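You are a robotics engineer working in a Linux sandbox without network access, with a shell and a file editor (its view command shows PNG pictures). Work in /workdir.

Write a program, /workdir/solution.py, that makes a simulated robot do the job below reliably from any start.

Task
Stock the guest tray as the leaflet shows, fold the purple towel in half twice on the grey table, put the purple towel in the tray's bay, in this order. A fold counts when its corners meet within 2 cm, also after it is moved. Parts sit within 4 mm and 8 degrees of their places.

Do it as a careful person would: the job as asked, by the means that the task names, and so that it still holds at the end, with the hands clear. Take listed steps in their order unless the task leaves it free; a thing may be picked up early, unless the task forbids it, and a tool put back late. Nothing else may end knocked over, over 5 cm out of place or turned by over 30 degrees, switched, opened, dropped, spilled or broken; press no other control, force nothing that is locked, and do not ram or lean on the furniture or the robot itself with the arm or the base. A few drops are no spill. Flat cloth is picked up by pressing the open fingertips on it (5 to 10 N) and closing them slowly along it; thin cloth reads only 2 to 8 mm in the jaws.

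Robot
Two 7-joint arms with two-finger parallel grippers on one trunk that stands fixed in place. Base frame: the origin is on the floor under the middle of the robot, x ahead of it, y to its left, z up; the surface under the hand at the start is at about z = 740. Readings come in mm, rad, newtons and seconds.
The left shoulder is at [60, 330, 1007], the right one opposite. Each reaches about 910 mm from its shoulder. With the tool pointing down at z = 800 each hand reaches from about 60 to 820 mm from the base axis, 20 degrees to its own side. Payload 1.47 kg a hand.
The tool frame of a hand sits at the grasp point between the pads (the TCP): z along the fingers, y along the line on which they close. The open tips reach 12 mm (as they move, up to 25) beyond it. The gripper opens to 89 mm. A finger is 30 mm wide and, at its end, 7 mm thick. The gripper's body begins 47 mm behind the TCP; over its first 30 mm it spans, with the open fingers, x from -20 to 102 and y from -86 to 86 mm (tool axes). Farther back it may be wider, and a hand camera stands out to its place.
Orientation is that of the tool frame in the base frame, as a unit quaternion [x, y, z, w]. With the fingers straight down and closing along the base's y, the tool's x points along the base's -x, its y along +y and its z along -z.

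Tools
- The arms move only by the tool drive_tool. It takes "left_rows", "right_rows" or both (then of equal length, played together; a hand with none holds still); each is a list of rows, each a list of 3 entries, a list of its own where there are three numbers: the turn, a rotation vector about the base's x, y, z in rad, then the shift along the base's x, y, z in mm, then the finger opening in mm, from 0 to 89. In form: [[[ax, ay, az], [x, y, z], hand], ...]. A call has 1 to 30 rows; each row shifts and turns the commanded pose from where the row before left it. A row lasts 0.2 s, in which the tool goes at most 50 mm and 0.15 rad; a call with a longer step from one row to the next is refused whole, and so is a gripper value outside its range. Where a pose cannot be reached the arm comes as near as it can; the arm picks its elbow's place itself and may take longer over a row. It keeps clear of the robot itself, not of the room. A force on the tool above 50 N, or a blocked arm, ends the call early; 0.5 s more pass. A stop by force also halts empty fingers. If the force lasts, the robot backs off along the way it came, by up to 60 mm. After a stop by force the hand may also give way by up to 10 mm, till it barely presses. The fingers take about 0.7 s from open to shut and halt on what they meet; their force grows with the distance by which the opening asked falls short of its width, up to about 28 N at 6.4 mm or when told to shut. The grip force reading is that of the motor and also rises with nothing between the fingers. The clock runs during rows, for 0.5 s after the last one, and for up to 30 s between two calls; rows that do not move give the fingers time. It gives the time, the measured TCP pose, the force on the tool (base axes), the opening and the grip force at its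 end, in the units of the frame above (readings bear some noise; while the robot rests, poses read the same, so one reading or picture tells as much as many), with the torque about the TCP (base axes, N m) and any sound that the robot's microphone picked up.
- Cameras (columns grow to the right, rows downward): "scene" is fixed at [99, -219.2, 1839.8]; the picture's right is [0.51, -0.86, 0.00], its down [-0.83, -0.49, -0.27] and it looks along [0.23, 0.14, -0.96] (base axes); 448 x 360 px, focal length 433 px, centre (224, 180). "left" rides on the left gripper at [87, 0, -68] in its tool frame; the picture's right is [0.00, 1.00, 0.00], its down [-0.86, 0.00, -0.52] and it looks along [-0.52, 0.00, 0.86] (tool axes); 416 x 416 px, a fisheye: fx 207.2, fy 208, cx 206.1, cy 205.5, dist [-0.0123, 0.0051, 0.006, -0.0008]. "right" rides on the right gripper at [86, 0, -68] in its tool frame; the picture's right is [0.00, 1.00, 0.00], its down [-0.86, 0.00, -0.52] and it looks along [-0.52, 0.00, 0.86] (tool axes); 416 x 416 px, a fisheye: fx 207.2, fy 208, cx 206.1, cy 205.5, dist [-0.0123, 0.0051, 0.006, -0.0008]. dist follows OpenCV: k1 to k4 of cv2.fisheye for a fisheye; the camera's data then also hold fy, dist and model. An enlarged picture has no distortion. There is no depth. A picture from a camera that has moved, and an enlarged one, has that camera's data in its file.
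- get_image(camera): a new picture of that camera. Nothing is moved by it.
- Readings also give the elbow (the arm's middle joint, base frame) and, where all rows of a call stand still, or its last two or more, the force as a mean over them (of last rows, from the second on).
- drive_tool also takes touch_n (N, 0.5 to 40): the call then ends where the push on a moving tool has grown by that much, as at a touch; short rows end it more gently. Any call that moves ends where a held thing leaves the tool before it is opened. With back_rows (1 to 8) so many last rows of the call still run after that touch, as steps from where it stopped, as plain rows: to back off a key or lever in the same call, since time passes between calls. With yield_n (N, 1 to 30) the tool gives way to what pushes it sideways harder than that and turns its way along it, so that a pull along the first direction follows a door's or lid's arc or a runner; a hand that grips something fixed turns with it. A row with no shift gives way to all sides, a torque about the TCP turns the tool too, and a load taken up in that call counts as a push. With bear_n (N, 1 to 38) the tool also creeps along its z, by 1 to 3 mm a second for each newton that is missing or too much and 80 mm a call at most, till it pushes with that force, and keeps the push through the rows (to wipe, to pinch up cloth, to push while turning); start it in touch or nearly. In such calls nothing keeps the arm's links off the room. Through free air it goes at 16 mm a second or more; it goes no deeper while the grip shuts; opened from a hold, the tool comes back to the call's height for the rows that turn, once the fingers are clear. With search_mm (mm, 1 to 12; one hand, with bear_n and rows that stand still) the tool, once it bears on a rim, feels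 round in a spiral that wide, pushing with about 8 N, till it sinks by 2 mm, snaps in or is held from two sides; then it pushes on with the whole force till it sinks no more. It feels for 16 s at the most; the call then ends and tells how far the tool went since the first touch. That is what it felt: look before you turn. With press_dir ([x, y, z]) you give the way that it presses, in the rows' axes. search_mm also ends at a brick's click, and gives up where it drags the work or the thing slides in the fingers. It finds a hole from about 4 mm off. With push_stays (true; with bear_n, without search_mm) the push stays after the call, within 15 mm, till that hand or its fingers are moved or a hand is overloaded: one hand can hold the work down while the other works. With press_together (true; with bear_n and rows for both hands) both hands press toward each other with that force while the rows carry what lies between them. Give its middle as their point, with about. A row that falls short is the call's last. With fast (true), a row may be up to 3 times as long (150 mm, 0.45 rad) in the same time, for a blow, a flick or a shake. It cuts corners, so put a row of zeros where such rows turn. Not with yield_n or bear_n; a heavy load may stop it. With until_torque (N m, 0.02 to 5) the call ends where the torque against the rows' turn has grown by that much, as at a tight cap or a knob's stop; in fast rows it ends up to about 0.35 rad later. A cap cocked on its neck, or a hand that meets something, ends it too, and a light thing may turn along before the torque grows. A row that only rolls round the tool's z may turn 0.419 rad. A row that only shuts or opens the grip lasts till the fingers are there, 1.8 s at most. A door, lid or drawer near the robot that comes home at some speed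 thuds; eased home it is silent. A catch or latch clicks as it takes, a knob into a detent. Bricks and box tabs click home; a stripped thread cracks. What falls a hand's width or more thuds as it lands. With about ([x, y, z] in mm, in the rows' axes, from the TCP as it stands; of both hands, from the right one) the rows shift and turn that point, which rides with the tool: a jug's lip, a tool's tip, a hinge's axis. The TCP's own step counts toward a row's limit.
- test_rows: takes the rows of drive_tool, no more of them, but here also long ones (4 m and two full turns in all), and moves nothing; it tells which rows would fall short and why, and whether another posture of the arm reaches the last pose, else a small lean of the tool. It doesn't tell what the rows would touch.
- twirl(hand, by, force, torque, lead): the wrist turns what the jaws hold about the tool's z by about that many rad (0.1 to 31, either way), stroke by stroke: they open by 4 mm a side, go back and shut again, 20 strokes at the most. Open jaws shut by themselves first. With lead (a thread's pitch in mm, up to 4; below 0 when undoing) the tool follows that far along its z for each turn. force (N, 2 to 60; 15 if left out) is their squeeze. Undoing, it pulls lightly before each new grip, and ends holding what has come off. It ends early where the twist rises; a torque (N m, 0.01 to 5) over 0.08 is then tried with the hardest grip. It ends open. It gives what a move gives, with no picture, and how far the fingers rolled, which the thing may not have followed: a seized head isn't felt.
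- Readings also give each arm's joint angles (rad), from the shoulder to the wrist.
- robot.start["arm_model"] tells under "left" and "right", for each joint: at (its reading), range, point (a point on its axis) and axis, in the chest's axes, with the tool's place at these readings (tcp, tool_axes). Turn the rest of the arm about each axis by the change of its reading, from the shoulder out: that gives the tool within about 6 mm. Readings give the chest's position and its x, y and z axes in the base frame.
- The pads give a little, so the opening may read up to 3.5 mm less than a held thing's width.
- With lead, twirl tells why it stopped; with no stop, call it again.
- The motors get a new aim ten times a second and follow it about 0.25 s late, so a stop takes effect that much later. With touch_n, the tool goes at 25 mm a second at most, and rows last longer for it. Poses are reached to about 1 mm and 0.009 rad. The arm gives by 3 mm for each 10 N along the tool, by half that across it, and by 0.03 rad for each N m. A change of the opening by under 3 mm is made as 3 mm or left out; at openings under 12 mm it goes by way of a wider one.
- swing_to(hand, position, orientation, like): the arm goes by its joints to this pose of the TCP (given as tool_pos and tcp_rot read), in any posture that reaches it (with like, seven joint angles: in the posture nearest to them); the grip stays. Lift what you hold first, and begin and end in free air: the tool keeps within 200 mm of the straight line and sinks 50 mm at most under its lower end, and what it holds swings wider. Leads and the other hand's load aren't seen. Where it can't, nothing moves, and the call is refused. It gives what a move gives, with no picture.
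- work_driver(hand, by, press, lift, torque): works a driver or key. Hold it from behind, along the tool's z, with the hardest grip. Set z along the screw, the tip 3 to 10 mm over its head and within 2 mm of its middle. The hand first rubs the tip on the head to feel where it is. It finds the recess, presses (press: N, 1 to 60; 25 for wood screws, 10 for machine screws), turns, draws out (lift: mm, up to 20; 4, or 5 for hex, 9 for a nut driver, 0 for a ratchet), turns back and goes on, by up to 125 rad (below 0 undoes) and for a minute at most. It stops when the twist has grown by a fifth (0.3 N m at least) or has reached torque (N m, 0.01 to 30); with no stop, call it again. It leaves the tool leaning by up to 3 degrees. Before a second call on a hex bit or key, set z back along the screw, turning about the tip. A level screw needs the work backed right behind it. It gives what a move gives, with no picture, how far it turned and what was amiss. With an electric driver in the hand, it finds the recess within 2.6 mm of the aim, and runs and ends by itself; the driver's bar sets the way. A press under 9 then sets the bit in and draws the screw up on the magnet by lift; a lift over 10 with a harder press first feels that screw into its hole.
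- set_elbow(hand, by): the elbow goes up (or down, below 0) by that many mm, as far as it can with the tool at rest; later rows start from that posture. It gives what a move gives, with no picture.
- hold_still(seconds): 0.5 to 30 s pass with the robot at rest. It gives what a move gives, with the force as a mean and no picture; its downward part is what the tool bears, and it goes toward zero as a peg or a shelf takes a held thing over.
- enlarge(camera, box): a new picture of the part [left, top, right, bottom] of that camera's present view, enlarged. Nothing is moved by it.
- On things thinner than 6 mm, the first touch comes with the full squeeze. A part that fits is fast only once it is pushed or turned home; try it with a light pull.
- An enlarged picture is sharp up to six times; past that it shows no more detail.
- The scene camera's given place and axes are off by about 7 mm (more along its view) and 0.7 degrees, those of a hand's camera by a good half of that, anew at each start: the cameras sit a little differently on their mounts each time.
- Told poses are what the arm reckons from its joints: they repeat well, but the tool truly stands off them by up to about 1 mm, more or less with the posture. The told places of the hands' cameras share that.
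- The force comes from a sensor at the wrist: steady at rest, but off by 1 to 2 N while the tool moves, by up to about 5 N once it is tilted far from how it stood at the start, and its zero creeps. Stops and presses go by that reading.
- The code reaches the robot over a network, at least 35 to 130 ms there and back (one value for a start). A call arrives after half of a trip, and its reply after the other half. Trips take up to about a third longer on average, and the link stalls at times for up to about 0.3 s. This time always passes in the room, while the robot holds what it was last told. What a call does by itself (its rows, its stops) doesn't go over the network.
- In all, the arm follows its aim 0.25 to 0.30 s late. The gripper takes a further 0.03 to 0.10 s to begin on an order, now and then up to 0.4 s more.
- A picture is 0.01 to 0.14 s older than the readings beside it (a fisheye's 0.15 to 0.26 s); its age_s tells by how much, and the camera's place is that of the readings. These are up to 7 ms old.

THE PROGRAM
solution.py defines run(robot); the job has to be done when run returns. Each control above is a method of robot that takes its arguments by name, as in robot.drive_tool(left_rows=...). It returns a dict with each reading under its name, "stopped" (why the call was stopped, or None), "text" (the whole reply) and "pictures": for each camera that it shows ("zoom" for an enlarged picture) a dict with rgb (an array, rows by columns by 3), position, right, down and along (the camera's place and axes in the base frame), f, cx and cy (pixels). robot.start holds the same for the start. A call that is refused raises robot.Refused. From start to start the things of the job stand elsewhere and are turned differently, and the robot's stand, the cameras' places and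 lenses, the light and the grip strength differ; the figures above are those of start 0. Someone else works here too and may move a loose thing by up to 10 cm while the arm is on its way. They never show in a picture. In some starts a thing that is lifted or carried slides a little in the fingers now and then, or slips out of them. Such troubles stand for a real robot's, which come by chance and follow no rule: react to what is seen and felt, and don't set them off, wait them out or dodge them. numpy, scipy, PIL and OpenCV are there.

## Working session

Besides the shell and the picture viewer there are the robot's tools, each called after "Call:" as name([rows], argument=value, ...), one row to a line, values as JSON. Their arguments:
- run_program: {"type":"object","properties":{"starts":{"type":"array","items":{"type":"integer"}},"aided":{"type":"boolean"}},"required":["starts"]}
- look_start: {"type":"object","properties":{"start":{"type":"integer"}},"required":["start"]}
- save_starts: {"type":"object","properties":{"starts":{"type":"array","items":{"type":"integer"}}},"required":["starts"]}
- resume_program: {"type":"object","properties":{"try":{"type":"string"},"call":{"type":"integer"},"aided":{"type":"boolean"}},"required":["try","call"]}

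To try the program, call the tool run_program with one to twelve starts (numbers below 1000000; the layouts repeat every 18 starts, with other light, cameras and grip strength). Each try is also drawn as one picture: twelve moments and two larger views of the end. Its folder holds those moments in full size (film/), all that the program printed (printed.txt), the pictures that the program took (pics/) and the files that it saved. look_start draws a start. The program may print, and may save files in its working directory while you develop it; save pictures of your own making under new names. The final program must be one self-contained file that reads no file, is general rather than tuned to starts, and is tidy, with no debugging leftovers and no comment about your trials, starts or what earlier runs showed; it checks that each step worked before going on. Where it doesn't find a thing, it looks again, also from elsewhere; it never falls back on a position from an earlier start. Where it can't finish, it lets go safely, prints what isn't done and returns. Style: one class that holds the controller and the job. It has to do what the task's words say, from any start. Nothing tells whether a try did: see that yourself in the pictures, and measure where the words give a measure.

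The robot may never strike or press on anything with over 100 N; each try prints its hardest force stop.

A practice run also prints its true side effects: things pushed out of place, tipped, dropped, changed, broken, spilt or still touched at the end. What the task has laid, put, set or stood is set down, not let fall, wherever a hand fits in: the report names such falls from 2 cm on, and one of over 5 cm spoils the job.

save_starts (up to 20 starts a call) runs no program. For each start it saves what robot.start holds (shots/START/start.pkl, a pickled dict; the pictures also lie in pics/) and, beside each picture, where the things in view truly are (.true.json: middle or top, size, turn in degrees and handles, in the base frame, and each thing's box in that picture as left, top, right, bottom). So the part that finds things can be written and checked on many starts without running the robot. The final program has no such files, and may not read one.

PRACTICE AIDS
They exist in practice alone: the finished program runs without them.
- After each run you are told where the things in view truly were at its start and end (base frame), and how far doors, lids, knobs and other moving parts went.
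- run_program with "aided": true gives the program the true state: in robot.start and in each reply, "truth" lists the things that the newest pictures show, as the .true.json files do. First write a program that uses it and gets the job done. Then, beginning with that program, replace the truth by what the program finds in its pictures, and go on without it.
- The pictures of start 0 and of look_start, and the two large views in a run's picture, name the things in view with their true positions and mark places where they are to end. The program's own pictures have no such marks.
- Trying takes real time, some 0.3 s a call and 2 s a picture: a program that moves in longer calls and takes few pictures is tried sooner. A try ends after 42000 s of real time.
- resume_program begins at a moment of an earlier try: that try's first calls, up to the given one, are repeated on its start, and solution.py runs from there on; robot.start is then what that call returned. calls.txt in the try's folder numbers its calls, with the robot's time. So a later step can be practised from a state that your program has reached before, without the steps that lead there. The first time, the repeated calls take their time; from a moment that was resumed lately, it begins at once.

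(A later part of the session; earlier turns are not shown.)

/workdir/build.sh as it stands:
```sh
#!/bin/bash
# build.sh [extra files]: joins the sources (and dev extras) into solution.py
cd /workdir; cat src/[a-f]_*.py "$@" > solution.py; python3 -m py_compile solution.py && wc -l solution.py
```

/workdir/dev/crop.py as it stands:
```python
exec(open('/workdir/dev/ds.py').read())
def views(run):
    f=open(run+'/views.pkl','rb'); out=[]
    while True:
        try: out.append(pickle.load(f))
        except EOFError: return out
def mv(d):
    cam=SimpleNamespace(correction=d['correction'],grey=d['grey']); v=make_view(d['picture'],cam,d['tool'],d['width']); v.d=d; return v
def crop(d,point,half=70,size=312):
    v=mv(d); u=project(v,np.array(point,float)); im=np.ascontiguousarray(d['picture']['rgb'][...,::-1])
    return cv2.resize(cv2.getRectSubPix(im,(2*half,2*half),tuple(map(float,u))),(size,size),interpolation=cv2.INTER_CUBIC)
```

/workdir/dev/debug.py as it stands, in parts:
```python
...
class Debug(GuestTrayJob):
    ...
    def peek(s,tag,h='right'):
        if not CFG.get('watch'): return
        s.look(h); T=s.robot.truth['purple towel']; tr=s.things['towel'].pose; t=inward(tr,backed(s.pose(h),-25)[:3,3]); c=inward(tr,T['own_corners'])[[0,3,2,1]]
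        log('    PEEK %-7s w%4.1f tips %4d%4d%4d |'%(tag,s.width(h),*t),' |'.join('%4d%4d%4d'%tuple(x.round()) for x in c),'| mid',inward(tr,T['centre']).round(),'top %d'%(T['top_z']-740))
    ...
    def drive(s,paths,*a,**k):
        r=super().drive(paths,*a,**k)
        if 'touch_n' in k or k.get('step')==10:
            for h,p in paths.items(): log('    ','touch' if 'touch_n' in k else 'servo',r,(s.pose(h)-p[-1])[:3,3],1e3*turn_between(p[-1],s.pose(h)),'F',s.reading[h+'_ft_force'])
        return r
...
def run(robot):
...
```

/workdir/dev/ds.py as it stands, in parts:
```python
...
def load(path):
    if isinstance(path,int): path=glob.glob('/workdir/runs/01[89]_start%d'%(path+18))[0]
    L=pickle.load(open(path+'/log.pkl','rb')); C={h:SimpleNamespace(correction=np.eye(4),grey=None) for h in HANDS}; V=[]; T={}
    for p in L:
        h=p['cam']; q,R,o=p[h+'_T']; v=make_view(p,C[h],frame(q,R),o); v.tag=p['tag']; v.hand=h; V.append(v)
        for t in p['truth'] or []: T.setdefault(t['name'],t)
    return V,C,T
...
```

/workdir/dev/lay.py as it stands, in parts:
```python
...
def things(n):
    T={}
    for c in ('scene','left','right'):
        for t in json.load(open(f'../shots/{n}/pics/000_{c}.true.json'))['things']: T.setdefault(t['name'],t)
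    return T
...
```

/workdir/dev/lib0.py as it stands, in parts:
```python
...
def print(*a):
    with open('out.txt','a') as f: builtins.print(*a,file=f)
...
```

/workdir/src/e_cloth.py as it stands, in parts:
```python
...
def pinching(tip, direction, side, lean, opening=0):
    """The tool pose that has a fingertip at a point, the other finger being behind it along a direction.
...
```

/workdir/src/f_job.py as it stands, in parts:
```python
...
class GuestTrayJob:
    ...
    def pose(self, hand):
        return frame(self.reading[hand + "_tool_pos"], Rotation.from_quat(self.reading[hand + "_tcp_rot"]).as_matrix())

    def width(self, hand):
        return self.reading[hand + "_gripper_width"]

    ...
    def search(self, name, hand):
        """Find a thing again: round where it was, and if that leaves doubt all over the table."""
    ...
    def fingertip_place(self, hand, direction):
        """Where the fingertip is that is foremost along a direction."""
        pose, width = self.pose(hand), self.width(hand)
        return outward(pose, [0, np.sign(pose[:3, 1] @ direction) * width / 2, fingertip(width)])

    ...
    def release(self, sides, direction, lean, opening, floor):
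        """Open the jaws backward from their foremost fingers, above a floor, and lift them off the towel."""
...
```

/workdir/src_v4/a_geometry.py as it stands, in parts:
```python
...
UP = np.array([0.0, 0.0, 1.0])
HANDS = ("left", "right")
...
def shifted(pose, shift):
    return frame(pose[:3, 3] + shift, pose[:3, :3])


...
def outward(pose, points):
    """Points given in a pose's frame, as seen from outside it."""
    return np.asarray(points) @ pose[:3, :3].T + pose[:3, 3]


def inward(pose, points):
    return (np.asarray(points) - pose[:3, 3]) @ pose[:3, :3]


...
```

```bash
cd /workdir && ls runs | sed 's/_start.*//' | uniq -c | tail -20; for d in runs/032_start*; do echo "== $d"; grep -E "PEEK|HALF|SPREAD" $d/out.txt | grep -v BAY | sed -n 1,6p | cut -c1-170 | sed -e 's/  */ /g' | grep -v "^ PEEK pinched.*w1[0-9]\.[0-9]xx" | head -5; done
```

```text
      1 013
      1 014
      1 015
     11 016
     11 017
      9 018
      9 019
      3 020
      3 021
      1 022
      3 023
     11 024
     12 025
     12 026
     12 027
      1 028
      1 029
      1 030
      1 031
     12 032
== runs/032_start0
 pic20 towel [312.4 7. 740. ] yaw -0 r0.96 size [143. 250.8] c0 err [6.2 6.9] HALF left [6. 7. 9.] right [-3. 9. 10.] top 16
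 PEEK pinched w11.6 tips 7 -81 5 | -75 116 3 | -69 123 12 | -55-114 32 | -43-125 3 | mid [12. 1. 7.] top 35
 PEEK turned w11.2 tips 0 74 26 | -75 116 3 | -69 123 10 | -74 75 54 | -61 49 49 | mid [ 9. 58. 16.] top 63
 PEEK free w68.0 tips 0 99 111 | -75 116 3 | -70 123 8 | -74 122 14 | -74 111 28 | mid [ 9. 63. 12.] top 35
 pic26 towel [319.6 69.2 740. ] yaw 3 r0.91 size [171. 128.8] c0 err [-2.8 5.2] 0, 0, 3 5, 6, 8 1, 5,14 0, -5,28 top 35 SPREAD 13 at [238. 124.] 1deg
== runs/032_start1
 pic20 towel [362.3 -96.6 740. ] yaw -0 r0.97 size [142.7 252.4] c0 err [-0.7 6.5] HALF left [ 0. 7. 10.] right [-5. 9. 9.] top 17
 PEEK pinched w 9.1 tips 6 -83 6 | -70 118 3 | -71 126 13 | -56-117 30 | -43-125 3 | mid [14. 3. 8.] top 40
 PEEK turned w 7.5 tips 0 76 25 | -70 118 3 | -71 125 12 | -69 108 48 | -49 38 34 | mid [11. 60. 16.] top 64
 PEEK free w67.6 tips 0 103 111 | -70 118 3 | -71 125 9 | -72 124 14 | -69 113 27 | mid [11. 64. 12.] top 34
 pic26 towel [375.2 -35.4 740. ] yaw 0 r0.92 size [171.9 130.6] c0 err [-1.5 6.6] 0, 0, 3 0, 7, 9 -1, 6,14 0, -5,27 top 34 SPREAD 12 at [293. 22.] 0deg
== runs/032_start10
 pic20 towel [308.7 -30.2 740. ] yaw -1 r0.96 size [141.9 253. ] c0 err [2.4 6.4] HALF left [-0. 4. 9.] right [-2. 5. 8.] top 14
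 PEEK pinched w10.1 tips 7 -81 7 | -71 117 3 | -72 122 12 | -56-118 33 | -44-121 6 | mid [12. 2. 8.] top 33
 PEEK turned w 9.0 tips 0 74 24 | -71 116 3 | -72 120 11 | -72 66 55 | -60 55 54 | mid [10. 57. 16.] top 55
 PEEK free w68.2 tips 0 100 111 | -71 115 3 | -72 119 9 | -76 124 17 | -75 106 27 | mid [10. 62. 12.] top 37
 pic26 towel [319.1 30. 740. ] yaw 1 r0.88 size [172.8 131.3] c0 err [-6.9 6.2] 0, 0, 3 0, 4, 9 -4, 9,17 -5, -8,27 top 37 SPREAD 18 at [241. 87.] 1deg
== runs/032_start11
 pic20 towel [310.3 -30.9 740. ] yaw -0 r0.97 size [140.8 247.6] c0 err [ 1.9 12.9] HALF left [ 1. 8. 10.] right [-6. 11. 11.] top 19
 PEEK pinched w10.7 tips 6 -78 4 | -71 108 3 | -70 117 13 | -51-119 17 | -44-120 3 | mid [14. -3. 7.] top 26
 PEEK turned w 8.4 tips 1 72 27 | -70 107 3 | -70 115 11 | -67 55 45 | -60 41 31 | mid [11. 56. 16.] top 50
 PEEK free w67.6 tips 1 98 110 | -71 107 3 | -71 115 8 | -71 130 10 | -68 125 24 | mid [11. 65. 13.] top 33
 pic26 towel [321.9 39. 740. ] yaw -0 r0.94 size [170. 134.] c0 err [-0.5 27.5] 0, 0, 3 0, 7, 8 0, 22,10 3, 17,24 top 33 SPREAD 23 at [240. 77.] 1deg
== runs/032_start12
 pic20 towel [312.8 -40.8 740. ] yaw -2 r0.95 size [142.8 250.1] c0 err [ 4.5 11.7] HALF left [ 3. 11. 9.] right [-6. 12. 11.] top 18
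 PEEK pinched w 8.7 tips 8 -79 5 | -75 109 3 | -73 120 12 | -46-115 26 | -34-116 7 | mid [13. -2. 7.] top 30
 PEEK turned w 8.1 tips 0 73 27 | -75 109 3 | -72 119 9 | -70 67 46 | -52 44 28 | mid [10. 59. 16.] top 53
 PEEK free w68.0 tips 1 100 110 | -75 109 3 | -73 119 7 | -66 143 9 | -61 130 23 | mid [12. 69. 13.] top 39
 pic26 towel [328.7 29.6 740. ] yaw -3 r0.90 size [169.2 142.8] c0 err [ 8.2 32.1] 0, 0, 3 1, 10, 7 8, 34, 9 14, 21,23 top 39 SPREAD 35 at [242. 71.] -2deg
== runs/032_start13
 pic20 towel [310.7 54.1 740. ] yaw 1 r0.93 size [143.5 251.8] c0 err [ 3.5 -1.1] HALF left [65. 0. 17.] right [52. 3. 18.] top 26
 PEEK pinched w 8.2 tips 7 -77 7 | -71 122 3 | -68 125 12 | -56-115 27 | -45-117 5 | mid [11. 3. 8.] top 36
 PEEK turned w 7.9 tips 1 72 26 | -71 122 3 | -68 125 12 | -68 52 56 | -62 47 48 | mid [ 9. 58. 16.] top 56
 PEEK free w68.3 tips 2 98 110 | -71 122 3 | -68 125 8 | -77 125 13 | -78 106 27 | mid [ 8. 65. 13.] top 39
 pic26 towel [314.8 118.3 740. ] yaw 4 r0.92 size [174.1 129.6] c0 err [-12.1 0.6] 0, 0, 3 3, 2, 8 -5, 3,13 -7,-15,27 top 39 SPREAD 21 at [238. 175.] 2deg
== runs/032_start14
 pic20 towel [311.2 -19. 740. ] yaw -2 r0.95 size [142.4 252.8] c0 err [ 3.2 11.2] HALF left [ 3. 9. 11.] right [-6. 13. 17.] top 20
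 PEEK pinched w12.8 tips 7 -81 4 | -74 111 3 | -71 121 12 | -54-110 41 | -33-121 3 | mid [14. -1. 8.] top 41
 PEEK turned w11.6 tips 0 74 26 | -74 112 3 | -71 122 10 | -71 78 58 | -43 42 33 | mid [11. 57. 17.] top 71
 PEEK free w68.4 tips 0 99 110 | -74 112 3 | -72 122 7 | -69 127 11 | -66 120 26 | mid [11. 64. 13.] top 34
 pic26 towel [319.8 45.6 740. ] yaw 0 r0.86 size [170.1 132.2] c0 err [ 2.9 14.6] 0, 0, 3 1, 10, 7 4, 15,11 7, 8,26 top 34 SPREAD 16 at [241. 95.] -1deg
== runs/032_start17
 pic20 towel [362.9 -78.7 740. ] yaw -2 r0.96 size [142.6 250.9] c0 err [ 5.7 11.8] HALF left [ 4. 11. 9.] right [-6. 12. 9.] top 17
 PEEK pinched w13.2 tips 8 -81 5 | -76 112 3 | -74 122 11 | -55-113 41 | -39-127 3 | mid [11. 0. 8.] top 43
 PEEK turned w12.9 tips 0 75 26 | -76 112 3 | -74 122 9 | -75 79 57 | -55 43 39 | mid [ 8. 57. 17.] top 58
 PEEK free w67.5 tips 0 98 111 | -76 112 3 | -74 122 7 | -72 125 14 | -71 116 27 | mid [ 9. 63. 12.] top 35
 pic26 towel [377.6 -15.3 740. ] yaw 1 r0.91 size [172.8 132.2] c0 err [ 5.5 13.4] 0, 0, 3 2, 10, 7 4, 13,14 5, 3,27 top 35 SPREAD 14 at [290. 36.] -1deg
== runs/032_start2
 pic18 towel [307.4 -79.1 740. ] yaw -1 r0.96 size [141.9 250.8] c0 err [-2.2 11.4] HALF left [-1. 9. 10.] right [-9. 12. 11.] top 19
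 PEEK pinched w 8.4 tips 5 -80 4 | -69 108 3 | -70 118 13 | -50-116 24 | -39-115 5 | mid [15. -4. 7.] top 32
 PEEK turned w 8.0 tips 1 74 27 | -69 108 3 | -70 118 9 | -70 65 44 | -53 46 28 | mid [12. 59. 16.] top 56
 PEEK free w68.4 tips 0 100 110 | -70 108 3 | -71 118 7 | -69 141 4 | -59 130 23 | mid [14. 69. 13.] top 44
 pic24 towel [321. -5.3 740. ] yaw 0 r0.94 size [168.2 141.9] c0 err [-0. 33.9] 0, 0, 3 0, 10, 7 1, 32, 4 11, 21,23 top 44 SPREAD 33 at [239. 30.] 0deg
== runs/032_start3
 pic20 towel [312.8 45.9 740. ] yaw 2 r0.88 size [148.7 258.1] c0 err [4.5 1.9] HALF left [66. 9. 19.] right [49. 11. 19.] top 27
 PEEK pinched w 8.3 tips 8 -81 6 | -71 121 3 | -64 134 11 | -68-105 35 | -50-122 3 | mid [10. 5. 8.] top 41
 PEEK turned w 6.7 tips 2 73 26 | -72 121 3 | -64 134 11 | -82 100 40 | -66 52 50 | mid [ 8. 60. 16.] top 57
 PEEK free w68.0 tips 2 102 111 | -72 121 3 | -64 134 8 | -83 110 11 | -78 107 28 | mid [ 8. 63. 13.] top 35
 pic26 towel [316. 110.2 740. ] yaw 2 r0.89 size [177.3 128.7] c0 err [-7.6 3.8] 0, 0, 3 7, 12, 8 -11,-10,11 -6,-13,28 top 35 SPREAD 30 at [238. 165.] 3deg
== runs/032_start35
 pic20 towel [362.2 -78.5 740. ] yaw -0 r0.97 size [141.9 252.3] c0 err [2.2 7.5] HALF left [ 2. 8. 10.] right [-7. 10. 12.] top 17
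 PEEK pinched w12.1 tips 6 -81 4 | -74 115 3 | -71 123 13 | -60-111 42 | -41-125 3 | mid [13. 1. 8.] top 42
 PEEK turned w12.1 tips 0 75 26 | -74 115 3 | -71 123 12 | -73 76 60 | -51 40 40 | mid [10. 59. 17.] top 63
 PEEK free w68.4 tips 0 99 111 | -74 115 3 | -72 123 8 | -74 126 13 | -71 116 27 | mid [10. 66. 12.] top 35
 pic26 towel [374.2 -14.3 740. ] yaw 2 r0.92 size [173.2 131.6] c0 err [-0.3 10.7] 0, 0, 3 2, 7, 8 0, 10,13 3, 0,27 top 35 SPREAD 11 at [289. 37.] 1deg
== runs/032_start8
 pic20 towel [358.8 -5.5 740. ] yaw -0 r0.96 size [142.8 250.3] c0 err [-2.4 3.5] HALF left [-3. 6. 10.] right [-6. 7. 10.] top 17
 PEEK pinched w 9.2 tips 7 -82 6 | -69 121 3 | -72 127 13 | -54-115 33 | -43-120 3 | mid [14. 5. 8.] top 40
 PEEK turned w 7.3 tips 0 75 26 | -69 119 3 | -72 125 12 | -71 106 50 | -57 46 38 | mid [11. 60. 15.] top 63
 PEEK free w67.5 tips 0 101 110 | -69 119 3 | -73 125 9 | -75 122 15 | -70 110 28 | mid [11. 64. 12.] top 35
 pic26 towel [370.2 55.9 740. ] yaw 1 r0.94 size [170.1 128.4] c0 err [-5.5 4.5] 0, 0, 3 -3, 6, 9 -5, 3,15 -1, -8,28 top 35 SPREAD 15 at [291. 114.] 1deg
```

```bash
cd /workdir && ls runs/032_start2 runs/032_start2/pics | head -80; cat runs/032_start2/printed.txt | head -30; cat dev/t20.py
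```

```text
runs/032_start2:
calls.txt
film
film.png
notes.pkl
out.txt
pics
printed.txt
solution.py
views.pkl

runs/032_start2/pics:
000_left.json
000_left.png
000_right.json
000_right.png
000_scene.json
000_scene.png
004_left.json
004_left.png
009_left.json
009_left.png
010_right.json
010_right.png
013_left.json
013_left.png
014_right.json
014_right.png
016_left.json
016_left.png
017_right.json
017_right.png
020_left.json
020_left.png
021_right.json
021_right.png
023_left.json
023_left.png
024_right.json
024_right.png
027_left.json
027_left.png
028_right.json
028_right.png
032_left.json
032_left.png
033_right.json
033_right.png
038_left.json
038_left.png
039_right.json
039_right.png
049_left.json
049_left.png
050_right.json
050_right.png
055_right.json
055_right.png
058_right.json
058_right.png
060_right.json
060_right.png
064_right.json
064_right.png
071_left.json
071_left.png
072_right.json
072_right.png
079_right.json
079_right.png
082_right.json
082_right.png
086_right.json
086_right.png
088_right.json
088_right.png
090_right.json
090_right.png
092_right.json
092_right.png
exec(open('/workdir/dev/crop.py').read())
import re
def top(d,pose,z=20,mid=(0,62),reach=(110,100),cell=0.7,gain=420):
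    v=mv(d); g=ground_grid(mid,reach,cell,z); im=sample(v.rgb,project(v,outward(pose,g)))
    im=np.clip(im*gain,0,255).astype('u1')[...,::-1].copy()
    for c,col in zip(inward(pose,d['truth']['purple towel']['own_corners']),((0,0,255),(0,255,255),(0,255,0),(255,255,0))):
        cv2.circle(im,(int((c[0]-mid[0]+reach[0])/cell),int((c[1]-mid[1]+reach[1])/cell)),2,col,-1)
    return im
if __name__=='__main__':
    ims=[]; lab=[]
    for s in sys.argv[2:]:
        run='runs/%s_start%s'%(sys.argv[1],s); L=open(run+'/out.txt').read().split('\n'); D=views(run)
        b=[int(re.search(r'pic(\d+)',l).group(1)) for l in L if 'SPREAD' in l and ' pic' in l][0]
        pose=D[b-2]['things']['towel']; pose=pose if abs(inward(pose,D[b]['truth']['purple towel']['centre'])[1]-62)<30 else pose@frame((0,-62,0))
        ims.append(top(D[b-1],pose)); lab.append(s)
    show(ims,4,1,lab)
```

```bash
cd /workdir && cat src/b_models.py | sed -n 1,70p; grep -n "def fingertip" -A8 src/*.py; grep -n "def gripper_points" -A14 src/*.py; cat dev/crop.py
```

```text
# ------------------------------------------------------------------------------------------ models

def make_shape(blocks, hulls=(), lines=(), spacing=3.0, halo=1.5, **more):
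    """Blocks give the bulk, hulls the silhouette and lines the edges that show from above."""
    blocks = np.array(blocks)
    return SimpleNamespace(blocks=blocks, hulls=[np.concatenate(hull) for hull in hulls], lines=list(lines),
                           half=(np.abs(blocks[:, :3]) + blocks[:, 3:6]).max(0), spacing=spacing, halo=halo, **more)


def make_thing(name, pose):
    return SimpleNamespace(name=name, shape=SHAPES[name], pose=pose, support=0.0, seen=0, rating=0.0)


BOTTLES = ("yellow", "pink", "green")
FLAT = ("dish", "rack", "soap")
ROUND = (*BOTTLES, "mug")
PARTS = (*FLAT, *ROUND)
GROUNDS = ("board", "towel", "tray")
# Ratings above which a thing is taken to be there, and above which there is no need to look further.
SURE, PLAIN = 0.3, 0.48
RINGS = ((87.5, 101.9), (123.1, 61.8), (51.9, 61.8))
SEATS = {"dish": (87.5, -85.7, 28), "rack": (87.5, -85.7, 26.5), "soap": (87.5, -85.7, 45), "mug": (87.5, -5.4, 48)}
BAY = (-54.5, 0, 7)
SLATS = (-30, -10, 10, 30)
# Hue, its tolerance (both in degrees) and the least saturation, in Lab colours with the table as grey.
COLOURS = {"yellow": (89, 10, 0.45), "pink": (16, 22, 0.2), "green": (136, 20, 0.25), "mug": (-90, 22, 0.1),
           "soap": (69, 8, 0.39), "board": (70, 12, 0.18), "towel": (-48, 16, 0.22), "cream": (70, 60, 0.032)}
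TRAY_BLOCKS = [block((-145, 145), (-125, 125), (0, 7)), block((30, 145), (-125, 125), (0, 24.5)),
               block((-145, -139), (-125, 125), (0, 24.5)), block((-145, 30), (119, 125), (0, 24.5)),
               block((-145, 30), (-125, -119), (0, 24.5))]
DECK_LINES = [circle(26.7, 24.6, 87.5, -5.4), rim(90.5, 60.3, 25, 0, 87.5, -85.7), rim(115, 173, 25, 0, 87.5, 38.3),
              *(circle(radius, 25.25, *ring) for ring in RINGS for radius in (20.7, 15.5))]
SHAPES = {
    "fingers": make_shape(
        [block((0, 1), (0, 1), (-99, -98))], spacing=1.5,
        hulls=[[rim(28.8, 6.5, 11.7, 0, -1.1, 49.05 * side), rim(28.8, 9, -12, 0, -1.1, 50.3 * side)] for side in (-1, 1)]),
    "tray": make_shape(TRAY_BLOCKS, [[rim(290, 250, 1), rim(290, 250, 24.5)]], DECK_LINES, halo=-1),
    "deck": make_shape(TRAY_BLOCKS, lines=DECK_LINES),
    "board": make_shape([block((-150, 150), (-85, 85), (0, 9))], lines=[rim(300, 170, 9)], spacing=6.0, halo=-1),
    "leaflet": make_shape([block((0.5 * z - 3, 200), (-250, 250), (z, z + 30)) for z in range(0, 270, 30)]),
    "walls": make_shape([block((-900, 900), span, (0, 900)) for span in ((15, 500), (-1950, -1470))]),
    "towel": make_shape([block((-173, 173), (-123, 123), (0, 4))], halo=-9),
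    "bundle": make_shape([block((-60, 60), (-60, 60), (-65, 65))]),
    "dish": make_shape(
        [block((-42.5, 42.5), (-28, 28), (-9, -6), 8)]
        + [block((-37, 37), (25.4 * side, 28 * side), (-9, 9)) for side in (-1, 1)]
        + [block((39.9 * side, 42.5 * side), (-23, 23), (-9, 9)) for side in (-1, 1)],
        hulls=[[rim(85, 56, 8.6, 8), rim(84, 55, -8, 8)]], lines=[rim(85, 56, 8.6, 8), rim(79.8, 50.8, 9, 6)]),
    "rack": make_shape(
        [block((x - 5, x + 5), (-22, 22), (0, 4.5)) for x in SLATS]
        + [block((-35, 35), (y - 3, y + 3), (-4.5, 0)) for y in (-15, 15)],
        lines=[rim(9.6, 43.8, 4.5, x=x) for x in SLATS]),
    "soap": make_shape(
        [block((-31, 31), (-20, 20), (-7, 7), 8), block((-25, 25), (-14, 14), (-13, 13), 3)],
        hulls=[[rim(45 + 17 * np.cos(a), 23 + 17 * np.cos(a), side * (5 + 8 * np.sin(a)), 0.1 + 8.5 * np.cos(a))
                for a in np.linspace(0, np.pi / 2, 5) for side in (-1, 1)]]),
    "mug": make_shape(
        [block((-28.3, 28.3), (-28.3, 28.3), (20, 41), 28.3), block((-25, 25), (-25, 25), (-41, 20), 25)],
        hulls=[[circle(28.6, 41), circle(25, -41)]], lines=[circle(28.6, 41), circle(25.5, 41)]),
    **dict.fromkeys(BOTTLES, make_shape(
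        [block((-14, 14), (-14, 14), (-41, 22), 14), block((-10, 10), (-10, 10), (22, 41), 10)],
        hulls=[[circle(13, -41), circle(14, -38), circle(14, 21), circle(10.4, 26)],
               [circle(10.3, 27), circle(10.3, 40.6)]],
        lines=[circle(10.3, 40.6)], spacing=2.0)),
}
src/a_geometry.py:126:def fingertip(opening):
src/a_geometry.py-127-    """How far the fingertips reach beyond the TCP."""
src/a_geometry.py-128-    return float(np.interp(opening, [0, 15, 28, 44, 56, 70, 89], [24.6, 25.2, 25.1, 23.7, 22, 18.8, 12.5]))
src/a_geometry.py-129-
src/a_geometry.py-130-
src/a_geometry.py-131-def gripper_blocks(opening):
src/a_geometry.py-132-    """The gripper, its camera and the wrist, in the tool frame."""
src/a_geometry.py-133-    tip, gap = fingertip(opening), opening / 2
src/a_geometry.py-134-    blocks = [block((-20, 37), (-52, 52), (-150, -47), 15), block((30, 102), (-26, 26), (-112, -47)),
--
src/f_job.py:490:    def fingertip_place(self, hand, direction):
src/f_job.py-491-        """Where the fingertip is that is foremost along a direction."""
src/f_job.py-492-        pose, width = self.pose(hand), self.width(hand)
src/f_job.py-493-        return outward(pose, [0, np.sign(pose[:3, 1] @ direction) * width / 2, fingertip(width)])
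src/f_job.py-494-
src/f_job.py-495-    def pinch(self, grips, direction, reach, lean, layers):
src/f_job.py-496-        """Press on the towel at some reach inside an edge, and sweep that edge up into the jaws.
src/f_job.py-497-
src/f_job.py-498-        grips gives for each hand its place and its camera's side.
src/d_plan.py:66:def gripper_points(opening):
src/d_plan.py-67-    blocks = gripper_blocks(opening)
src/d_plan.py-68-    return np.concatenate([surface_points(blocks[:4], 36), surface_points(blocks[4:], 16)])
src/d_plan.py-69-
src/d_plan.py-70-
src/d_plan.py-71-def forearm_points(pose):
src/d_plan.py-72-    """How far to either side the forearm may bulge out above a tool."""
src/d_plan.py-73-    return backed(pose, 250)[:3, 3] + [[0, 125, 50], [0, -125, 50]]
src/d_plan.py-74-
src/d_plan.py-75-
src/d_plan.py-76-def gaps(points, things):
src/d_plan.py-77-    """The distance from each point to the nearest thing, as far as it is under 50 mm."""
src/d_plan.py-78-    nearest = np.full(len(points), 50.0)
src/d_plan.py-79-    for thing in things:
src/d_plan.py-80-        local = inward(thing.pose, points)
exec(open('/workdir/dev/ds.py').read())
def views(run):
    f=open(run+'/views.pkl','rb'); out=[]
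    while True:
        try: out.append(pickle.load(f))
        except EOFError: return out
def mv(d):
    cam=SimpleNamespace(correction=d['correction'],grey=d['grey']); v=make_view(d['picture'],cam,d['tool'],d['width']); v.d=d; return v
def crop(d,point,half=70,size=312):
    v=mv(d); u=project(v,np.array(point,float)); im=np.ascontiguousarray(d['picture']['rgb'][...,::-1])
    return cv2.resize(cv2.getRectSubPix(im,(2*half,2*half),tuple(map(float,u))),(size,size),interpolation=cv2.INTER_CUBIC)
```

View /workdir/runs/032_start2/film.png

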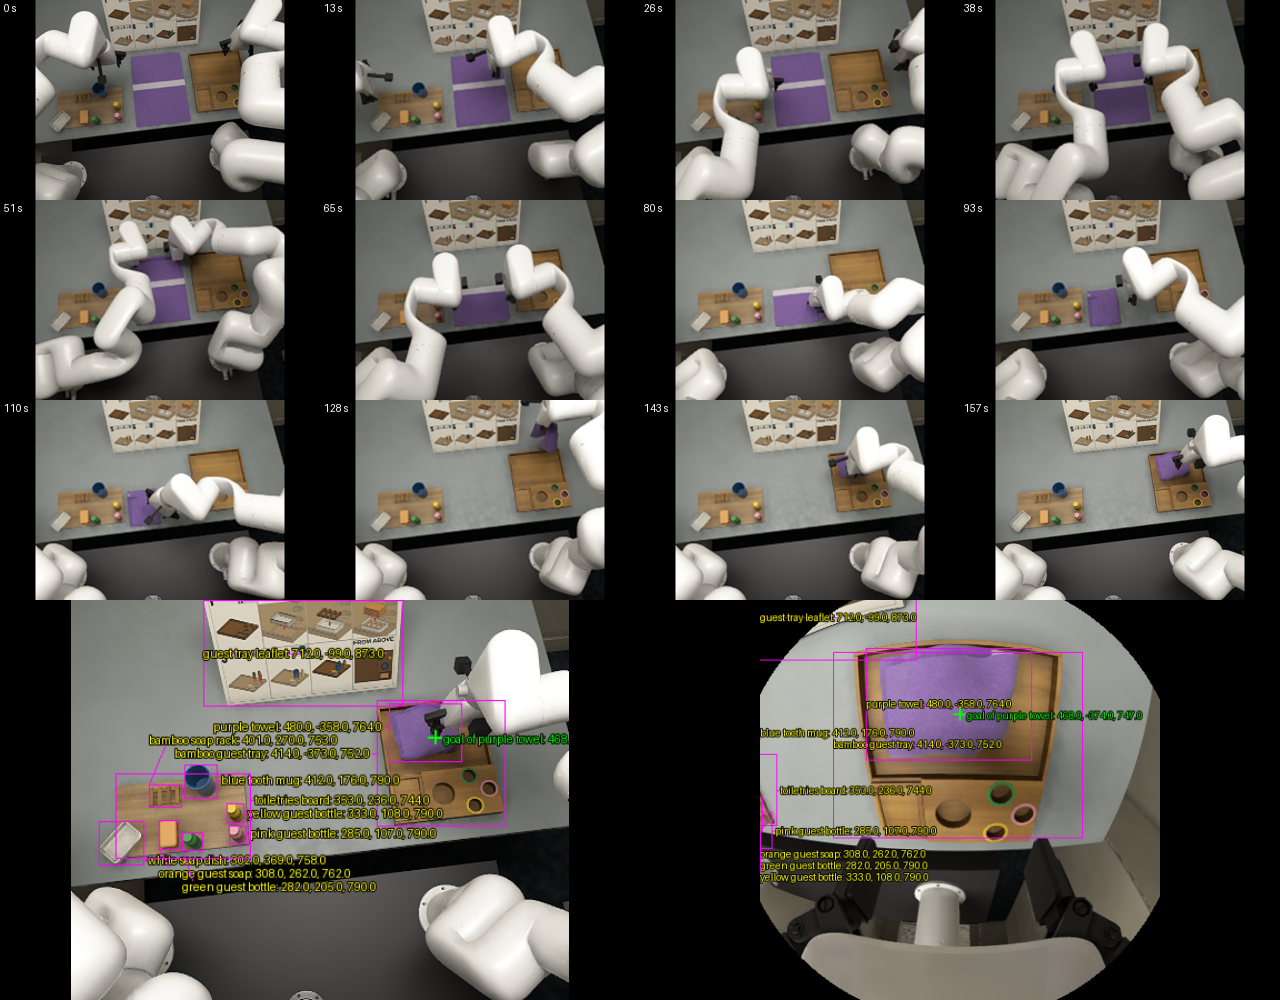

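```bash
cd /workdir && sed -n 1,200p runs/032_start12/out.txt | grep -nE "fold_left|pinch|release|PEEK|look_at" | cut -c1-110; sed -n 76,92p runs/032_start12/calls.txt | cut -c1-150; cat src/a_geometry.py | sed -n 1,140p | grep -E "^def |^[A-Z]" 
```

```text
7: look_at_towel  [t30 c23 cpu3]
10: look_at_towel  [t53 c32 cpu3]
14:  pinch 35 0 1 [t64 c36 cpu4]
18:  release 47 7 [t81 c43 cpu4]
19: look_at_towel  [t86 c45 cpu4]
21: fold_left  [t90 c49 cpu4]
22:  pinch 48 2 [t94 c50 cpu4]
25:    PEEK pinched w 8.7 tips    8 -79   5 |  -75 109   3 | -73 120  12 | -46-115  26 | -34-116   7 | mid [13
27:  release 68 14 [t108 c56 cpu4]
28:    PEEK turned  w 8.1 tips    0  73  27 |  -75 109   3 | -72 119   9 | -70  67  46 | -52  44  28 | mid [10
29:    PEEK free    w68.0 tips    1 100 110 |  -75 109   3 | -73 119   7 | -66 143   9 | -61 130  23 | mid [12
30: look_at_towel  [t114 c60 cpu4]
33: pinch 70 4 [t125 c66 cpu5]
36:    PEEK pinched w17.1 tips  -51  -2   9 |  -85  45   3 | -84  53  11 | -79  74  10 | -73  60  28 | mid [-2
46: release 60 8 [t152 c88 cpu5]
76 145.8 s get_image
77 147.1 s drive_tool
78 147.1 s get_image
79 148.2 s drive_tool
80 148.2 s get_image
81 149.4 s drive_tool
82 149.4 s get_image
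83 150.6 s drive_tool
84 150.6 s get_image
85 151.6 s drive_tool
86 151.7 s get_image
87 152.5 s drive_tool
88 152.5 s get_image
89 155.6 s drive_tool
90 157.0 s drive_tool
91 157.0 s get_image
92 158.6 s drive_tool
Lengths are in mm and angles in rad. A pose is a 4x4 matrix. Everything is found with the hand
TABLE = 740.0
UP = np.array([0.0, 0.0, 1.0])
HANDS = ("left", "right")
def unit(vector):
def wrap(angle):
def heading(vector):
def turn(vector):
def turn_between(first, second):
def arc_between(first, second):
def frame(position=(0, 0, 0), rotation=np.eye(3)):
def shifted(pose, shift):
def inverse(pose):
def outward(pose, points):
def inward(pose, points):
def block(x, y, z, radius=0):
def box_corners(half):
def distance(blocks, points):
def rim(length, width, z, radius=0, x=0, y=0):
def circle(radius, z, x=0, y=0):
def along(corners, spacing):
def surface_points(blocks, spacing):
def fingertip(opening):
def gripper_blocks(opening):
```

```bash
cd /workdir && cat >> mk.py <<'EOF'

def xp(run,call,code,**cfg):
    """dev build that runs some code from a call of an earlier try on"""
    import base64,textwrap
    n=sum(1 for l in open('/workdir/runs/%s/calls.txt'%run) if l.split()[0].isdigit() and int(l.split()[0])<=call and l.split()[-1] in('get_image','enlarge'))
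    f=open('/workdir/runs/%s/views.pkl'%run,'rb'); D=[pickle.load(f) for _ in range(n)]
    S=dict(things=D[-1]['things'],brink=230 if D[-1]['things']['leaflet'][0,3]<640 else 280,**{d['hand']:(d['correction'],d['grey']) for d in D})
    cfg=dict(cfg,steps=['xp'],towel=1,watch=1,state=base64.b64encode(pickle.dumps(S,2)).decode())
    open('/workdir/dev/cfg.py','w').write('CFGS={}\nCFG.update(%r)\ndef xp(s):\n    s.openings={h:(0.0 if s.width(h)<22 else s.width(h)) for h in HANDS}; T=s.things["towel"]; ahead,left=T.pose[:3,0],T.pose[:3,1]; h="right"\n%s\nDebug.xp=xp\n'%(cfg,textwrap.indent(textwrap.dedent(code),'    ')))
    subprocess.run(['/workdir/build.sh','dev/debug.py','dev/cfg.py'],stdout=subprocess.DEVNULL)
EOF
cat > x1.py <<'EOF'
from mk import xp
xp('032_start12',57,'''
s.peek('start')
tip=s.fingertip_place(h,-left)
p=pinching(tip,-left,1,0.0,s.width(h)); s.drive({h:[p]},step=10); s.peek('upright')
s.drive({h:[shifted(p,-UP*20)]},step=2,touch_n=3); s.peek('pressed')
tip=s.fingertip_place(h,-left)
for a,b in((s.width(h)+3.4,25),(25,45),(45,68)):
    O=np.arange(a,b,3.4); s.drive({h:[pinching(tip,-left,1,-0.1*o/68,o) for o in O]},O,awaited='left the tool'); s.peek('open')
s.drive({h:[shifted(s.pose(h),UP*90)]},step=25); s.peek('free')
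''')
EOF
python3 x1.py
```

```text
(no output)
```

Call:
resume_program(try="032_start12", call=57, aided=true)

```text
start 12: the program ran to its end; ended at 108 s after 0 calls; force stops 0; side effects: gt towel is still touched; picture: runs/033_start12/film.png
truly, at the start (base frame, mm): bamboo guest tray middle [409.0, -391.0, 752.0], turned -85.0 degrees; white soap dish middle [305.0, 396.0, 758.0], turned 70.0 degrees; bamboo soap rack middle [406.0, 278.0, 753.0], turned -92.0 degrees; orange guest soap middle [279.0, 142.0, 762.0], turned -169.0 degrees; blue tooth mug middle [399.0, 184.0, 790.0], turned -92.0 degrees; green guest bottle middle [279.0, 231.0, 790.0], turned -77.0 degrees; pink guest bottle middle [361.0, 118.0, 790.0], turned 56.0 degrees; yellow guest bottle middle [410.0, 435.0, 754.0], turned -5.0 degrees; purple towel middle [439.0, -49.0, 743.0], its own corners [[266.0, 75.0, 743.0], [266.0, -173.0, 743.0], [608.0, -169.0, 743.0], [612.0, 72.0, 749.0]], 100% lying open; grey table top [645.0, -70.0, 740.0], turned -90.0 degrees; tray's bay top [404.0, -337.0, 747.0], turned -85.0 degrees; toiletries board middle [357.0, 245.0, 744.0], turned -92.0 degrees; guest tray leaflet middle [710.0, -120.0, 873.0], turned -90.0 degrees
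truly, at the end (base frame, mm): bamboo guest tray middle [409.0, -391.0, 752.0], turned -85.0 degrees; white soap dish middle [305.0, 396.0, 758.0], turned 70.0 degrees; bamboo soap rack middle [406.0, 278.0, 753.0], turned -92.0 degrees; orange guest soap middle [279.0, 142.0, 762.0], turned -169.0 degrees; blue tooth mug middle [399.0, 184.0, 790.0], turned -92.0 degrees; green guest bottle middle [279.0, 231.0, 790.0], turned -77.0 degrees; pink guest bottle middle [361.0, 118.0, 790.0], turned 56.0 degrees; yellow guest bottle middle [410.0, 435.0, 754.0], turned -5.0 degrees; purple towel middle [326.0, 18.0, 756.0], its own corners [[242.0, 71.0, 743.0], [263.0, 5.0, 768.0], [246.0, 29.0, 786.0], [245.0, 81.0, 749.0]], 25% lying open; grey table top [645.0, -70.0, 740.0], turned -90.0 degrees; tray's bay top [404.0, -337.0, 747.0], turned -85.0 degrees; toiletries board middle [357.0, 245.0, 744.0], turned -92.0 degrees; guest tray leaflet middle [710.0, -120.0, 873.0], turned -90.0 degrees
CRASH
```

```bash
cd /workdir; cat > last1.sh <<'EOF'
d=$(ls -d runs/* | tail -1); echo $d; grep -vE "CFG|changed by as|servo" $d/out.txt | cut -c1-150 | sed -e 's/^ *//'
EOF
chmod +x last1.sh; ./last1.sh
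```

```text
runs/033_start12
Traceback (most recent call last):
File "solution.py", line 1732, in run
job.seats={n:inverse(S['things']['tray'])@S['things'][n] for n in PARTS}; job.seated=set(PARTS)
~~~~~~~~~~~^^^
KeyError: 'dish'

END t108 calls 0 pics 0 cpu 1 left bulges 0 0
```

```bash
cd /workdir && sed -i "s/S\['things'\]\[n\] for n in PARTS}/S['things'][n] for n in PARTS if n in S['things']}/" dev/debug.py && python3 x1.py
```

```text
(no output)
```

Call:
resume_program(try="032_start12", call=57, aided=true)

```text
start 12: the program ran to its end; ended at 119 s after 13 calls; force stops 0; side effects: none; picture: runs/034_start12/film.png
truly, at the start (base frame, mm): bamboo guest tray middle [409.0, -391.0, 752.0], turned -85.0 degrees; white soap dish middle [305.0, 396.0, 758.0], turned 70.0 degrees; bamboo soap rack middle [406.0, 278.0, 753.0], turned -92.0 degrees; orange guest soap middle [279.0, 142.0, 762.0], turned -169.0 degrees; blue tooth mug middle [399.0, 184.0, 790.0], turned -92.0 degrees; green guest bottle middle [279.0, 231.0, 790.0], turned -77.0 degrees; pink guest bottle middle [361.0, 118.0, 790.0], turned 56.0 degrees; yellow guest bottle middle [410.0, 435.0, 754.0], turned -5.0 degrees; purple towel middle [439.0, -49.0, 743.0], its own corners [[266.0, 75.0, 743.0], [266.0, -173.0, 743.0], [608.0, -169.0, 743.0], [612.0, 72.0, 749.0]], 100% lying open; grey table top [645.0, -70.0, 740.0], turned -90.0 degrees; tray's bay top [404.0, -337.0, 747.0], turned -85.0 degrees; toiletries board middle [357.0, 245.0, 744.0], turned -92.0 degrees; guest tray leaflet middle [710.0, -120.0, 873.0], turned -90.0 degrees
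truly, at the end (base frame, mm): bamboo guest tray middle [409.0, -391.0, 752.0], turned -85.0 degrees; white soap dish middle [305.0, 396.0, 758.0], turned 70.0 degrees; bamboo soap rack middle [406.0, 278.0, 753.0], turned -92.0 degrees; orange guest soap middle [279.0, 142.0, 762.0], turned -169.0 degrees; blue tooth mug middle [399.0, 184.0, 790.0], turned -92.0 degrees; green guest bottle middle [279.0, 231.0, 790.0], turned -77.0 degrees; pink guest bottle middle [361.0, 118.0, 790.0], turned 56.0 degrees; yellow guest bottle middle [410.0, 435.0, 754.0], turned -5.0 degrees; purple towel middle [328.0, 27.0, 753.0], its own corners [[243.0, 69.0, 743.0], [255.0, 90.0, 762.0], [252.0, 103.0, 748.0], [245.0, 80.0, 747.0]], 29% lying open; grey table top [645.0, -70.0, 740.0], turned -90.0 degrees; toiletries board middle [357.0, 245.0, 744.0], turned -92.0 degrees; guest tray leaflet middle [710.0, -120.0, 873.0], turned -90.0 degrees
```

```bash
cd /workdir; ./last1.sh
```

```text
runs/034_start12
PEEK start   w 8.1 tips    0  73  26 |  -75 109   3 | -72 119   9 | -69  66  47 | -52  44  28 | mid [11. 59. 16.] top 53
PEEK upright w 8.1 tips    0  73  28 |  -75 109   3 | -72 119  10 | -69  61  48 | -52  44  28 | mid [11. 58. 16.] top 53
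touch True [ 0.1  0.3 15.3] [0.1 6.  5.3] F [-0.3, 0.9, 1.6]
PEEK pressed w 8.1 tips    0  73  23 |  -73 107   3 | -70 118   9 | -70  64  42 | -49  43  29 | mid [11. 58. 15.] top 50
PEEK open    w21.6 tips    0  79  23 |  -74 107   3 | -71 118   9 | -69  69  45 | -54  51  29 | mid [12. 59. 16.] top 53
PEEK open    w41.7 tips    0  91  24 |  -74 107   3 | -71 118   7 | -67 134  34 | -50  59  44 | mid [11. 62. 15.] top 46
PEEK open    w65.2 tips    0 102  20 |  -74 107   3 | -71 118   7 | -65 142  11 | -62 128  23 | mid [12. 67. 14.] top 65
PEEK free    w65.2 tips    0 102 110 |  -74 107   3 | -72 118   7 | -66 141   8 | -63 128  22 | mid [13. 68. 13.] top 50
END t118 calls 13 pics 7 cpu 1 left bulges 344 491
```

```bash
cd /workdir && cat > dev/t21.py <<'EOF'
exec(open('/workdir/dev/crop.py').read())
import re,glob
for run in sum([sorted(glob.glob('runs/%s_start*'%r)) for r in sys.argv[1:]],[]):
    L=open(run+'/out.txt').read().split('\n'); D=views(run)
    try:
        a=[int(re.search(r'pic(\d+)',l).group(1)) for l in L if 'HALF' in l and ' pic' in l][0]
        b=[int(re.search(r'pic(\d+)',l).group(1)) for l in L if 'SPREAD' in l and ' pic' in l][0]
    except IndexError: continue
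    pose=D[a+1]['things']['towel']; w=float(re.search(r'size \[ *[\d.]+ +([\d.]+)',[l for l in L if 'HALF' in l][0]).group(1))
    f=lambda k:inward(pose,D[k]['truth']['purple towel']['own_corners'])[[0,3,2,1]]
    c=f(a+1); e=f(b)
    print(run[5:].ljust(13),'w/2 %.0f'%(w/2),'before y',c[:,1].round().astype(int),'x',c[:,0].round().astype(int),'z',c[:,2].round().astype(int),'mid %.0f'%inward(pose,D[a+1]['truth']['purple towel']['centre'])[1],'after',e[:,1].round().astype(int),'moved',(e[2:,1]+c[2:,1]).round().astype(int))
EOF
python3 dev/t21.py 032 025 026 027
```

```text
032_start0    w/2 125 before y [ 118  125 -121 -130] x [-75 -70 -70 -67] z [ 3 12 13  3] mid -1 after [116 123 122 111] moved [  2 -18]
032_start1    w/2 126 before y [ 120  127 -119 -128] x [-70 -70 -69 -64] z [ 3 13 12  3] mid -0 after [118 125 124 113] moved [  5 -15]
032_start10   w/2 126 before y [ 119  123 -123 -128] x [-72 -72 -72 -69] z [ 3 12 11  3] mid -1 after [115 119 124 106] moved [  2 -21]
032_start11   w/2 124 before y [ 110  118 -126 -137] x [-71 -70 -67 -61] z [ 3 13 14  3] mid -7 after [107 115 130 125] moved [  5 -11]
032_start12   w/2 125 before y [ 112  123 -123 -135] x [-75 -73 -67 -61] z [ 3 12 14  3] mid -4 after [109 119 143 130] moved [20 -4]
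032_start13   w/2 126 before y [ 124  124 -123 -125] x [-71  -6 -21 -73] z [ 3 20 21  3] mid -0 after [122 125 125 106] moved [  2 -19]
032_start14   w/2 126 before y [ 114  123 -120 -133] x [-74 -71 -64 -58] z [ 3 14 20  3] mid -4 after [112 122 127 120] moved [  7 -13]
032_start17   w/2 125 before y [ 113  124 -122 -133] x [-76 -73 -70 -64] z [ 3 12 12  3] mid -3 after [112 122 125 116] moved [  4 -18]
032_start2    w/2 125 before y [ 113  122 -123 -135] x [-69 -70 -68 -59] z [ 3 13 14  3] mid -5 after [108 118 141 130] moved [18 -4]
032_start3    w/2 129 before y [ 123  131 -115 -126] x [-71  -4 -25 -74] z [ 3 22 22  3] mid 1 after [121 134 110 107] moved [ -5 -19]
032_start35   w/2 126 before y [ 117  125 -122 -132] x [-73 -71 -71 -64] z [ 3 13 15  3] mid -1 after [115 123 126 116] moved [  5 -15]
032_start8    w/2 125 before y [ 122  128 -119 -126] x [-69 -72 -69 -63] z [ 3 13 13  3] mid 3 after [119 125 122 110] moved [  3 -16]
025_start1    w/2 127 before y [ 118  128 -117 -130] x [-76 -69 -70 -65] z [ 3 12 12  3] mid 0 after [115 125 127 117] moved [ 10 -13]
025_start10   w/2 128 before y [ 116  128 -119 -132] x [-75 -69 -72 -63] z [ 3 12 12  3] mid -1 after [113 124 125 116] moved [  6 -17]
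025_start11   w/2 125 before y [ 114  123 -122 -134] x [-75 -70 -69 -62] z [ 3 12 13  3] mid -2 after [110 119 126 118] moved [  4 -16]
025_start12   w/2 125 before y [ 116  125 -120 -133] x [-74 -70 -68 -61] z [ 3 12 15  3] mid -2 after [113 122 127 118] moved [  7 -15]
025_start13   w/2 125 before y [ 117  124 -122 -132] x [-74 -69 -71 -65] z [ 3 12 12  3] mid -1 after [113 121 127 116] moved [  5 -16]
025_start14   w/2 126 before y [ 117  123 -121 -131] x [-72 -71 -69 -62] z [ 3 14 12  3] mid -0 after [115 121 122 108] moved [  1 -23]
025_start15   w/2 120 before y [ 115  118 -116 -128] x [-60 -57 -70 -71] z [ 3 19 11  3] mid 0 after [116 120 123 111] moved [  7 -17]
025_start16   w/2 126 before y [ 116  125 -121 -132] x [-76 -71 -70 -65] z [ 3 12 15  3] mid -2 after [112 121 138 133] moved [17  2]
025_start17   w/2 126 before y [ 116  123 -123 -132] x [-76 -72 -72 -66] z [ 3 12 12  3] mid -3 after [113 120 125 114] moved [  3 -17]
025_start2    w/2 126 before y [ 115  124 -122 -134] x [-71 -71 -68 -58] z [ 3 13 13  3] mid -2 after [111 121 127 120] moved [  5 -15]
025_start3    w/2 126 before y [ 117  127 -118 -132] x [-75 -69 -70 -64] z [ 3 12 13  3] mid -1 after [114 124 123 117] moved [  5 -15]
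025_start8    w/2 126 before y [ 118  125 -120 -129] x [-71 -70 -70 -62] z [ 3 13 12  3] mid 0 after [116 122 125 112] moved [  5 -17]
026_start10   w/2 129 before y [ 115  128 -119 -133] x [-76 -70 -70 -64] z [ 3 11 18  3] mid -1 after [112 124 119 116] moved [ -1 -17]
026_start107  w/2 126 before y [ 116  126 -120 -131] x [-74 -72 -71 -64] z [ 3 12 12  3] mid -1 after [113 122 128 118] moved [  9 -12]
026_start12   w/2 126 before y [ 116  127 -119 -132] x [-73 -69 -69 -61] z [ 3 12 13  3] mid -1 after [114 125 123 115] moved [  3 -18]
026_start125  w/2 125 before y [ 119  126 -120 -129] x [-72 -71 -70 -64] z [ 3 13 13  3] mid 0 after [114 121 122 106] moved [  2 -23]
026_start13   w/2 126 before y [ 115  124 -121 -133] x [-74 -68 -70 -63] z [ 3 12 12  3] mid -2 after [113 121 125 114] moved [  4 -19]
026_start14   w/2 126 before y [ 118  123 -121 -130] x [-72 -71 -69 -65] z [ 3 14 14  3] mid -1 after [116 120 121 108] moved [  0 -22]
026_start17   w/2 127 before y [ 117  124 -122 -131] x [-75 -71 -72 -66] z [ 3 12 12  3] mid -2 after [113 120 123 112] moved [  1 -19]
026_start3    w/2 127 before y [ 115  128 -117 -132] x [-76 -70 -71 -63] z [ 3 12 14  3] mid -1 after [112 125 113 110] moved [ -5 -23]
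026_start35   w/2 126 before y [ 117  126 -121 -132] x [-74 -71 -69 -61] z [ 3 13 14  3] mid -1 after [114 122 122 113] moved [  1 -19]
026_start53   w/2 125 before y [ 115  123 -123 -132] x [-73 -71 -69 -60] z [ 3 13 13  3] mid -2 after [113 121 127 119] moved [  5 -14]
026_start71   w/2 126 before y [ 117  125 -121 -131] x [-76 -72 -71 -66] z [ 3 12 12  3] mid -1 after [114 122 126 113] moved [  5 -18]
026_start89   w/2 125 before y [ 116  124 -122 -133] x [-72 -70 -70 -63] z [ 3 13 12  3] mid -3 after [113 122 125 114] moved [  3 -19]
027_start10   w/2 126 before y [ 117  125 -120 -130] x [-74 -72 -70 -62] z [ 3 13 12  3] mid -1 after [114 121 118 111] moved [ -3 -19]
027_start11   w/2 125 before y [ 116  123 -123 -132] x [-71 -71 -70 -61] z [ 3 13 12  3] mid -3 after [115 122 134 129] moved [11 -3]
027_start2    w/2 126 before y [ 115  127 -120 -132] x [-73 -70 -69 -63] z [ 3 11 12  3] mid -2 after [107 119 135 135] moved [14  2]
027_start3    w/2 125 before y [ 116  124 -121 -131] x [-75 -71 -71 -66] z [ 3 11 11  3] mid -2 after [115 123 128 115] moved [  7 -16]
027_start8    w/2 126 before y [ 118  127 -117 -130] x [-72 -71 -70 -65] z [ 3 14 14  3] mid 1 after [115 124 115 111] moved [ -3 -20]
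```

```bash
cd /workdir && cat > x1.py <<'EOF'
from mk import xp
xp('032_start12',57,'''
s.release({h:1},-left,.3,68,14)
at=lambda x,y,z:outward(T.pose,[x,y,z])
P=lambda x,y,z:pinching(at(x,y,z),left,-1,0)
s.drive({h:[P(-45,160,70)]*2},0); s.drive({h:[P(-45,160,11)]*2},step=15); s.peek('down')
for y in(148,140,132,126):
    s.drive({h:[P(-45,y,11)]*2},step=4); s.peek('push')
s.drive({h:[P(-45,140,11),P(-45,140,70)]},step=15); s.peek('off')
''')
EOF
python3 x1.py
```

```text
(no output)
```

Call:
resume_program(try="032_start12", call=57, aided=true)

```text
start 12: the program ran to its end; ended at 118 s after 8 calls; force stops 1, the hardest at 53 N; side effects: gt soap is still touched; picture: runs/035_start12/film.png
truly, at the start (base frame, mm): bamboo guest tray middle [409.0, -391.0, 752.0], turned -85.0 degrees; white soap dish middle [305.0, 396.0, 758.0], turned 70.0 degrees; bamboo soap rack middle [406.0, 278.0, 753.0], turned -92.0 degrees; orange guest soap middle [279.0, 142.0, 762.0], turned -169.0 degrees; blue tooth mug middle [399.0, 184.0, 790.0], turned -92.0 degrees; green guest bottle middle [279.0, 231.0, 790.0], turned -77.0 degrees; pink guest bottle middle [361.0, 118.0, 790.0], turned 56.0 degrees; yellow guest bottle middle [410.0, 435.0, 754.0], turned -5.0 degrees; purple towel middle [439.0, -49.0, 743.0], its own corners [[266.0, 75.0, 743.0], [266.0, -173.0, 743.0], [608.0, -169.0, 743.0], [612.0, 72.0, 749.0]], 100% lying open; grey table top [645.0, -70.0, 740.0], turned -90.0 degrees; tray's bay top [404.0, -337.0, 747.0], turned -85.0 degrees; toiletries board middle [357.0, 245.0, 744.0], turned -92.0 degrees; guest tray leaflet middle [710.0, -120.0, 873.0], turned -90.0 degrees
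truly, at the end (base frame, mm): bamboo guest tray middle [409.0, -391.0, 752.0], turned -85.0 degrees; white soap dish middle [305.0, 396.0, 758.0], turned 70.0 degrees; bamboo soap rack middle [406.0, 279.0, 753.0], turned -92.0 degrees; orange guest soap middle [281.0, 151.0, 762.0], turned -169.0 degrees; blue tooth mug middle [399.0, 184.0, 790.0], turned -92.0 degrees; green guest bottle middle [279.0, 232.0, 790.0], turned -77.0 degrees; pink guest bottle middle [361.0, 118.0, 790.0], turned 56.0 degrees; yellow guest bottle middle [410.0, 435.0, 754.0], turned -5.0 degrees; purple towel middle [327.0, 28.0, 753.0], its own corners [[242.0, 71.0, 743.0], [257.0, 91.0, 764.0], [253.0, 105.0, 748.0], [244.0, 81.0, 747.0]], 29% lying open; grey table top [645.0, -70.0, 740.0], turned -90.0 degrees; toiletries board middle [357.0, 246.0, 744.0], turned -92.0 degrees
CRASH
```

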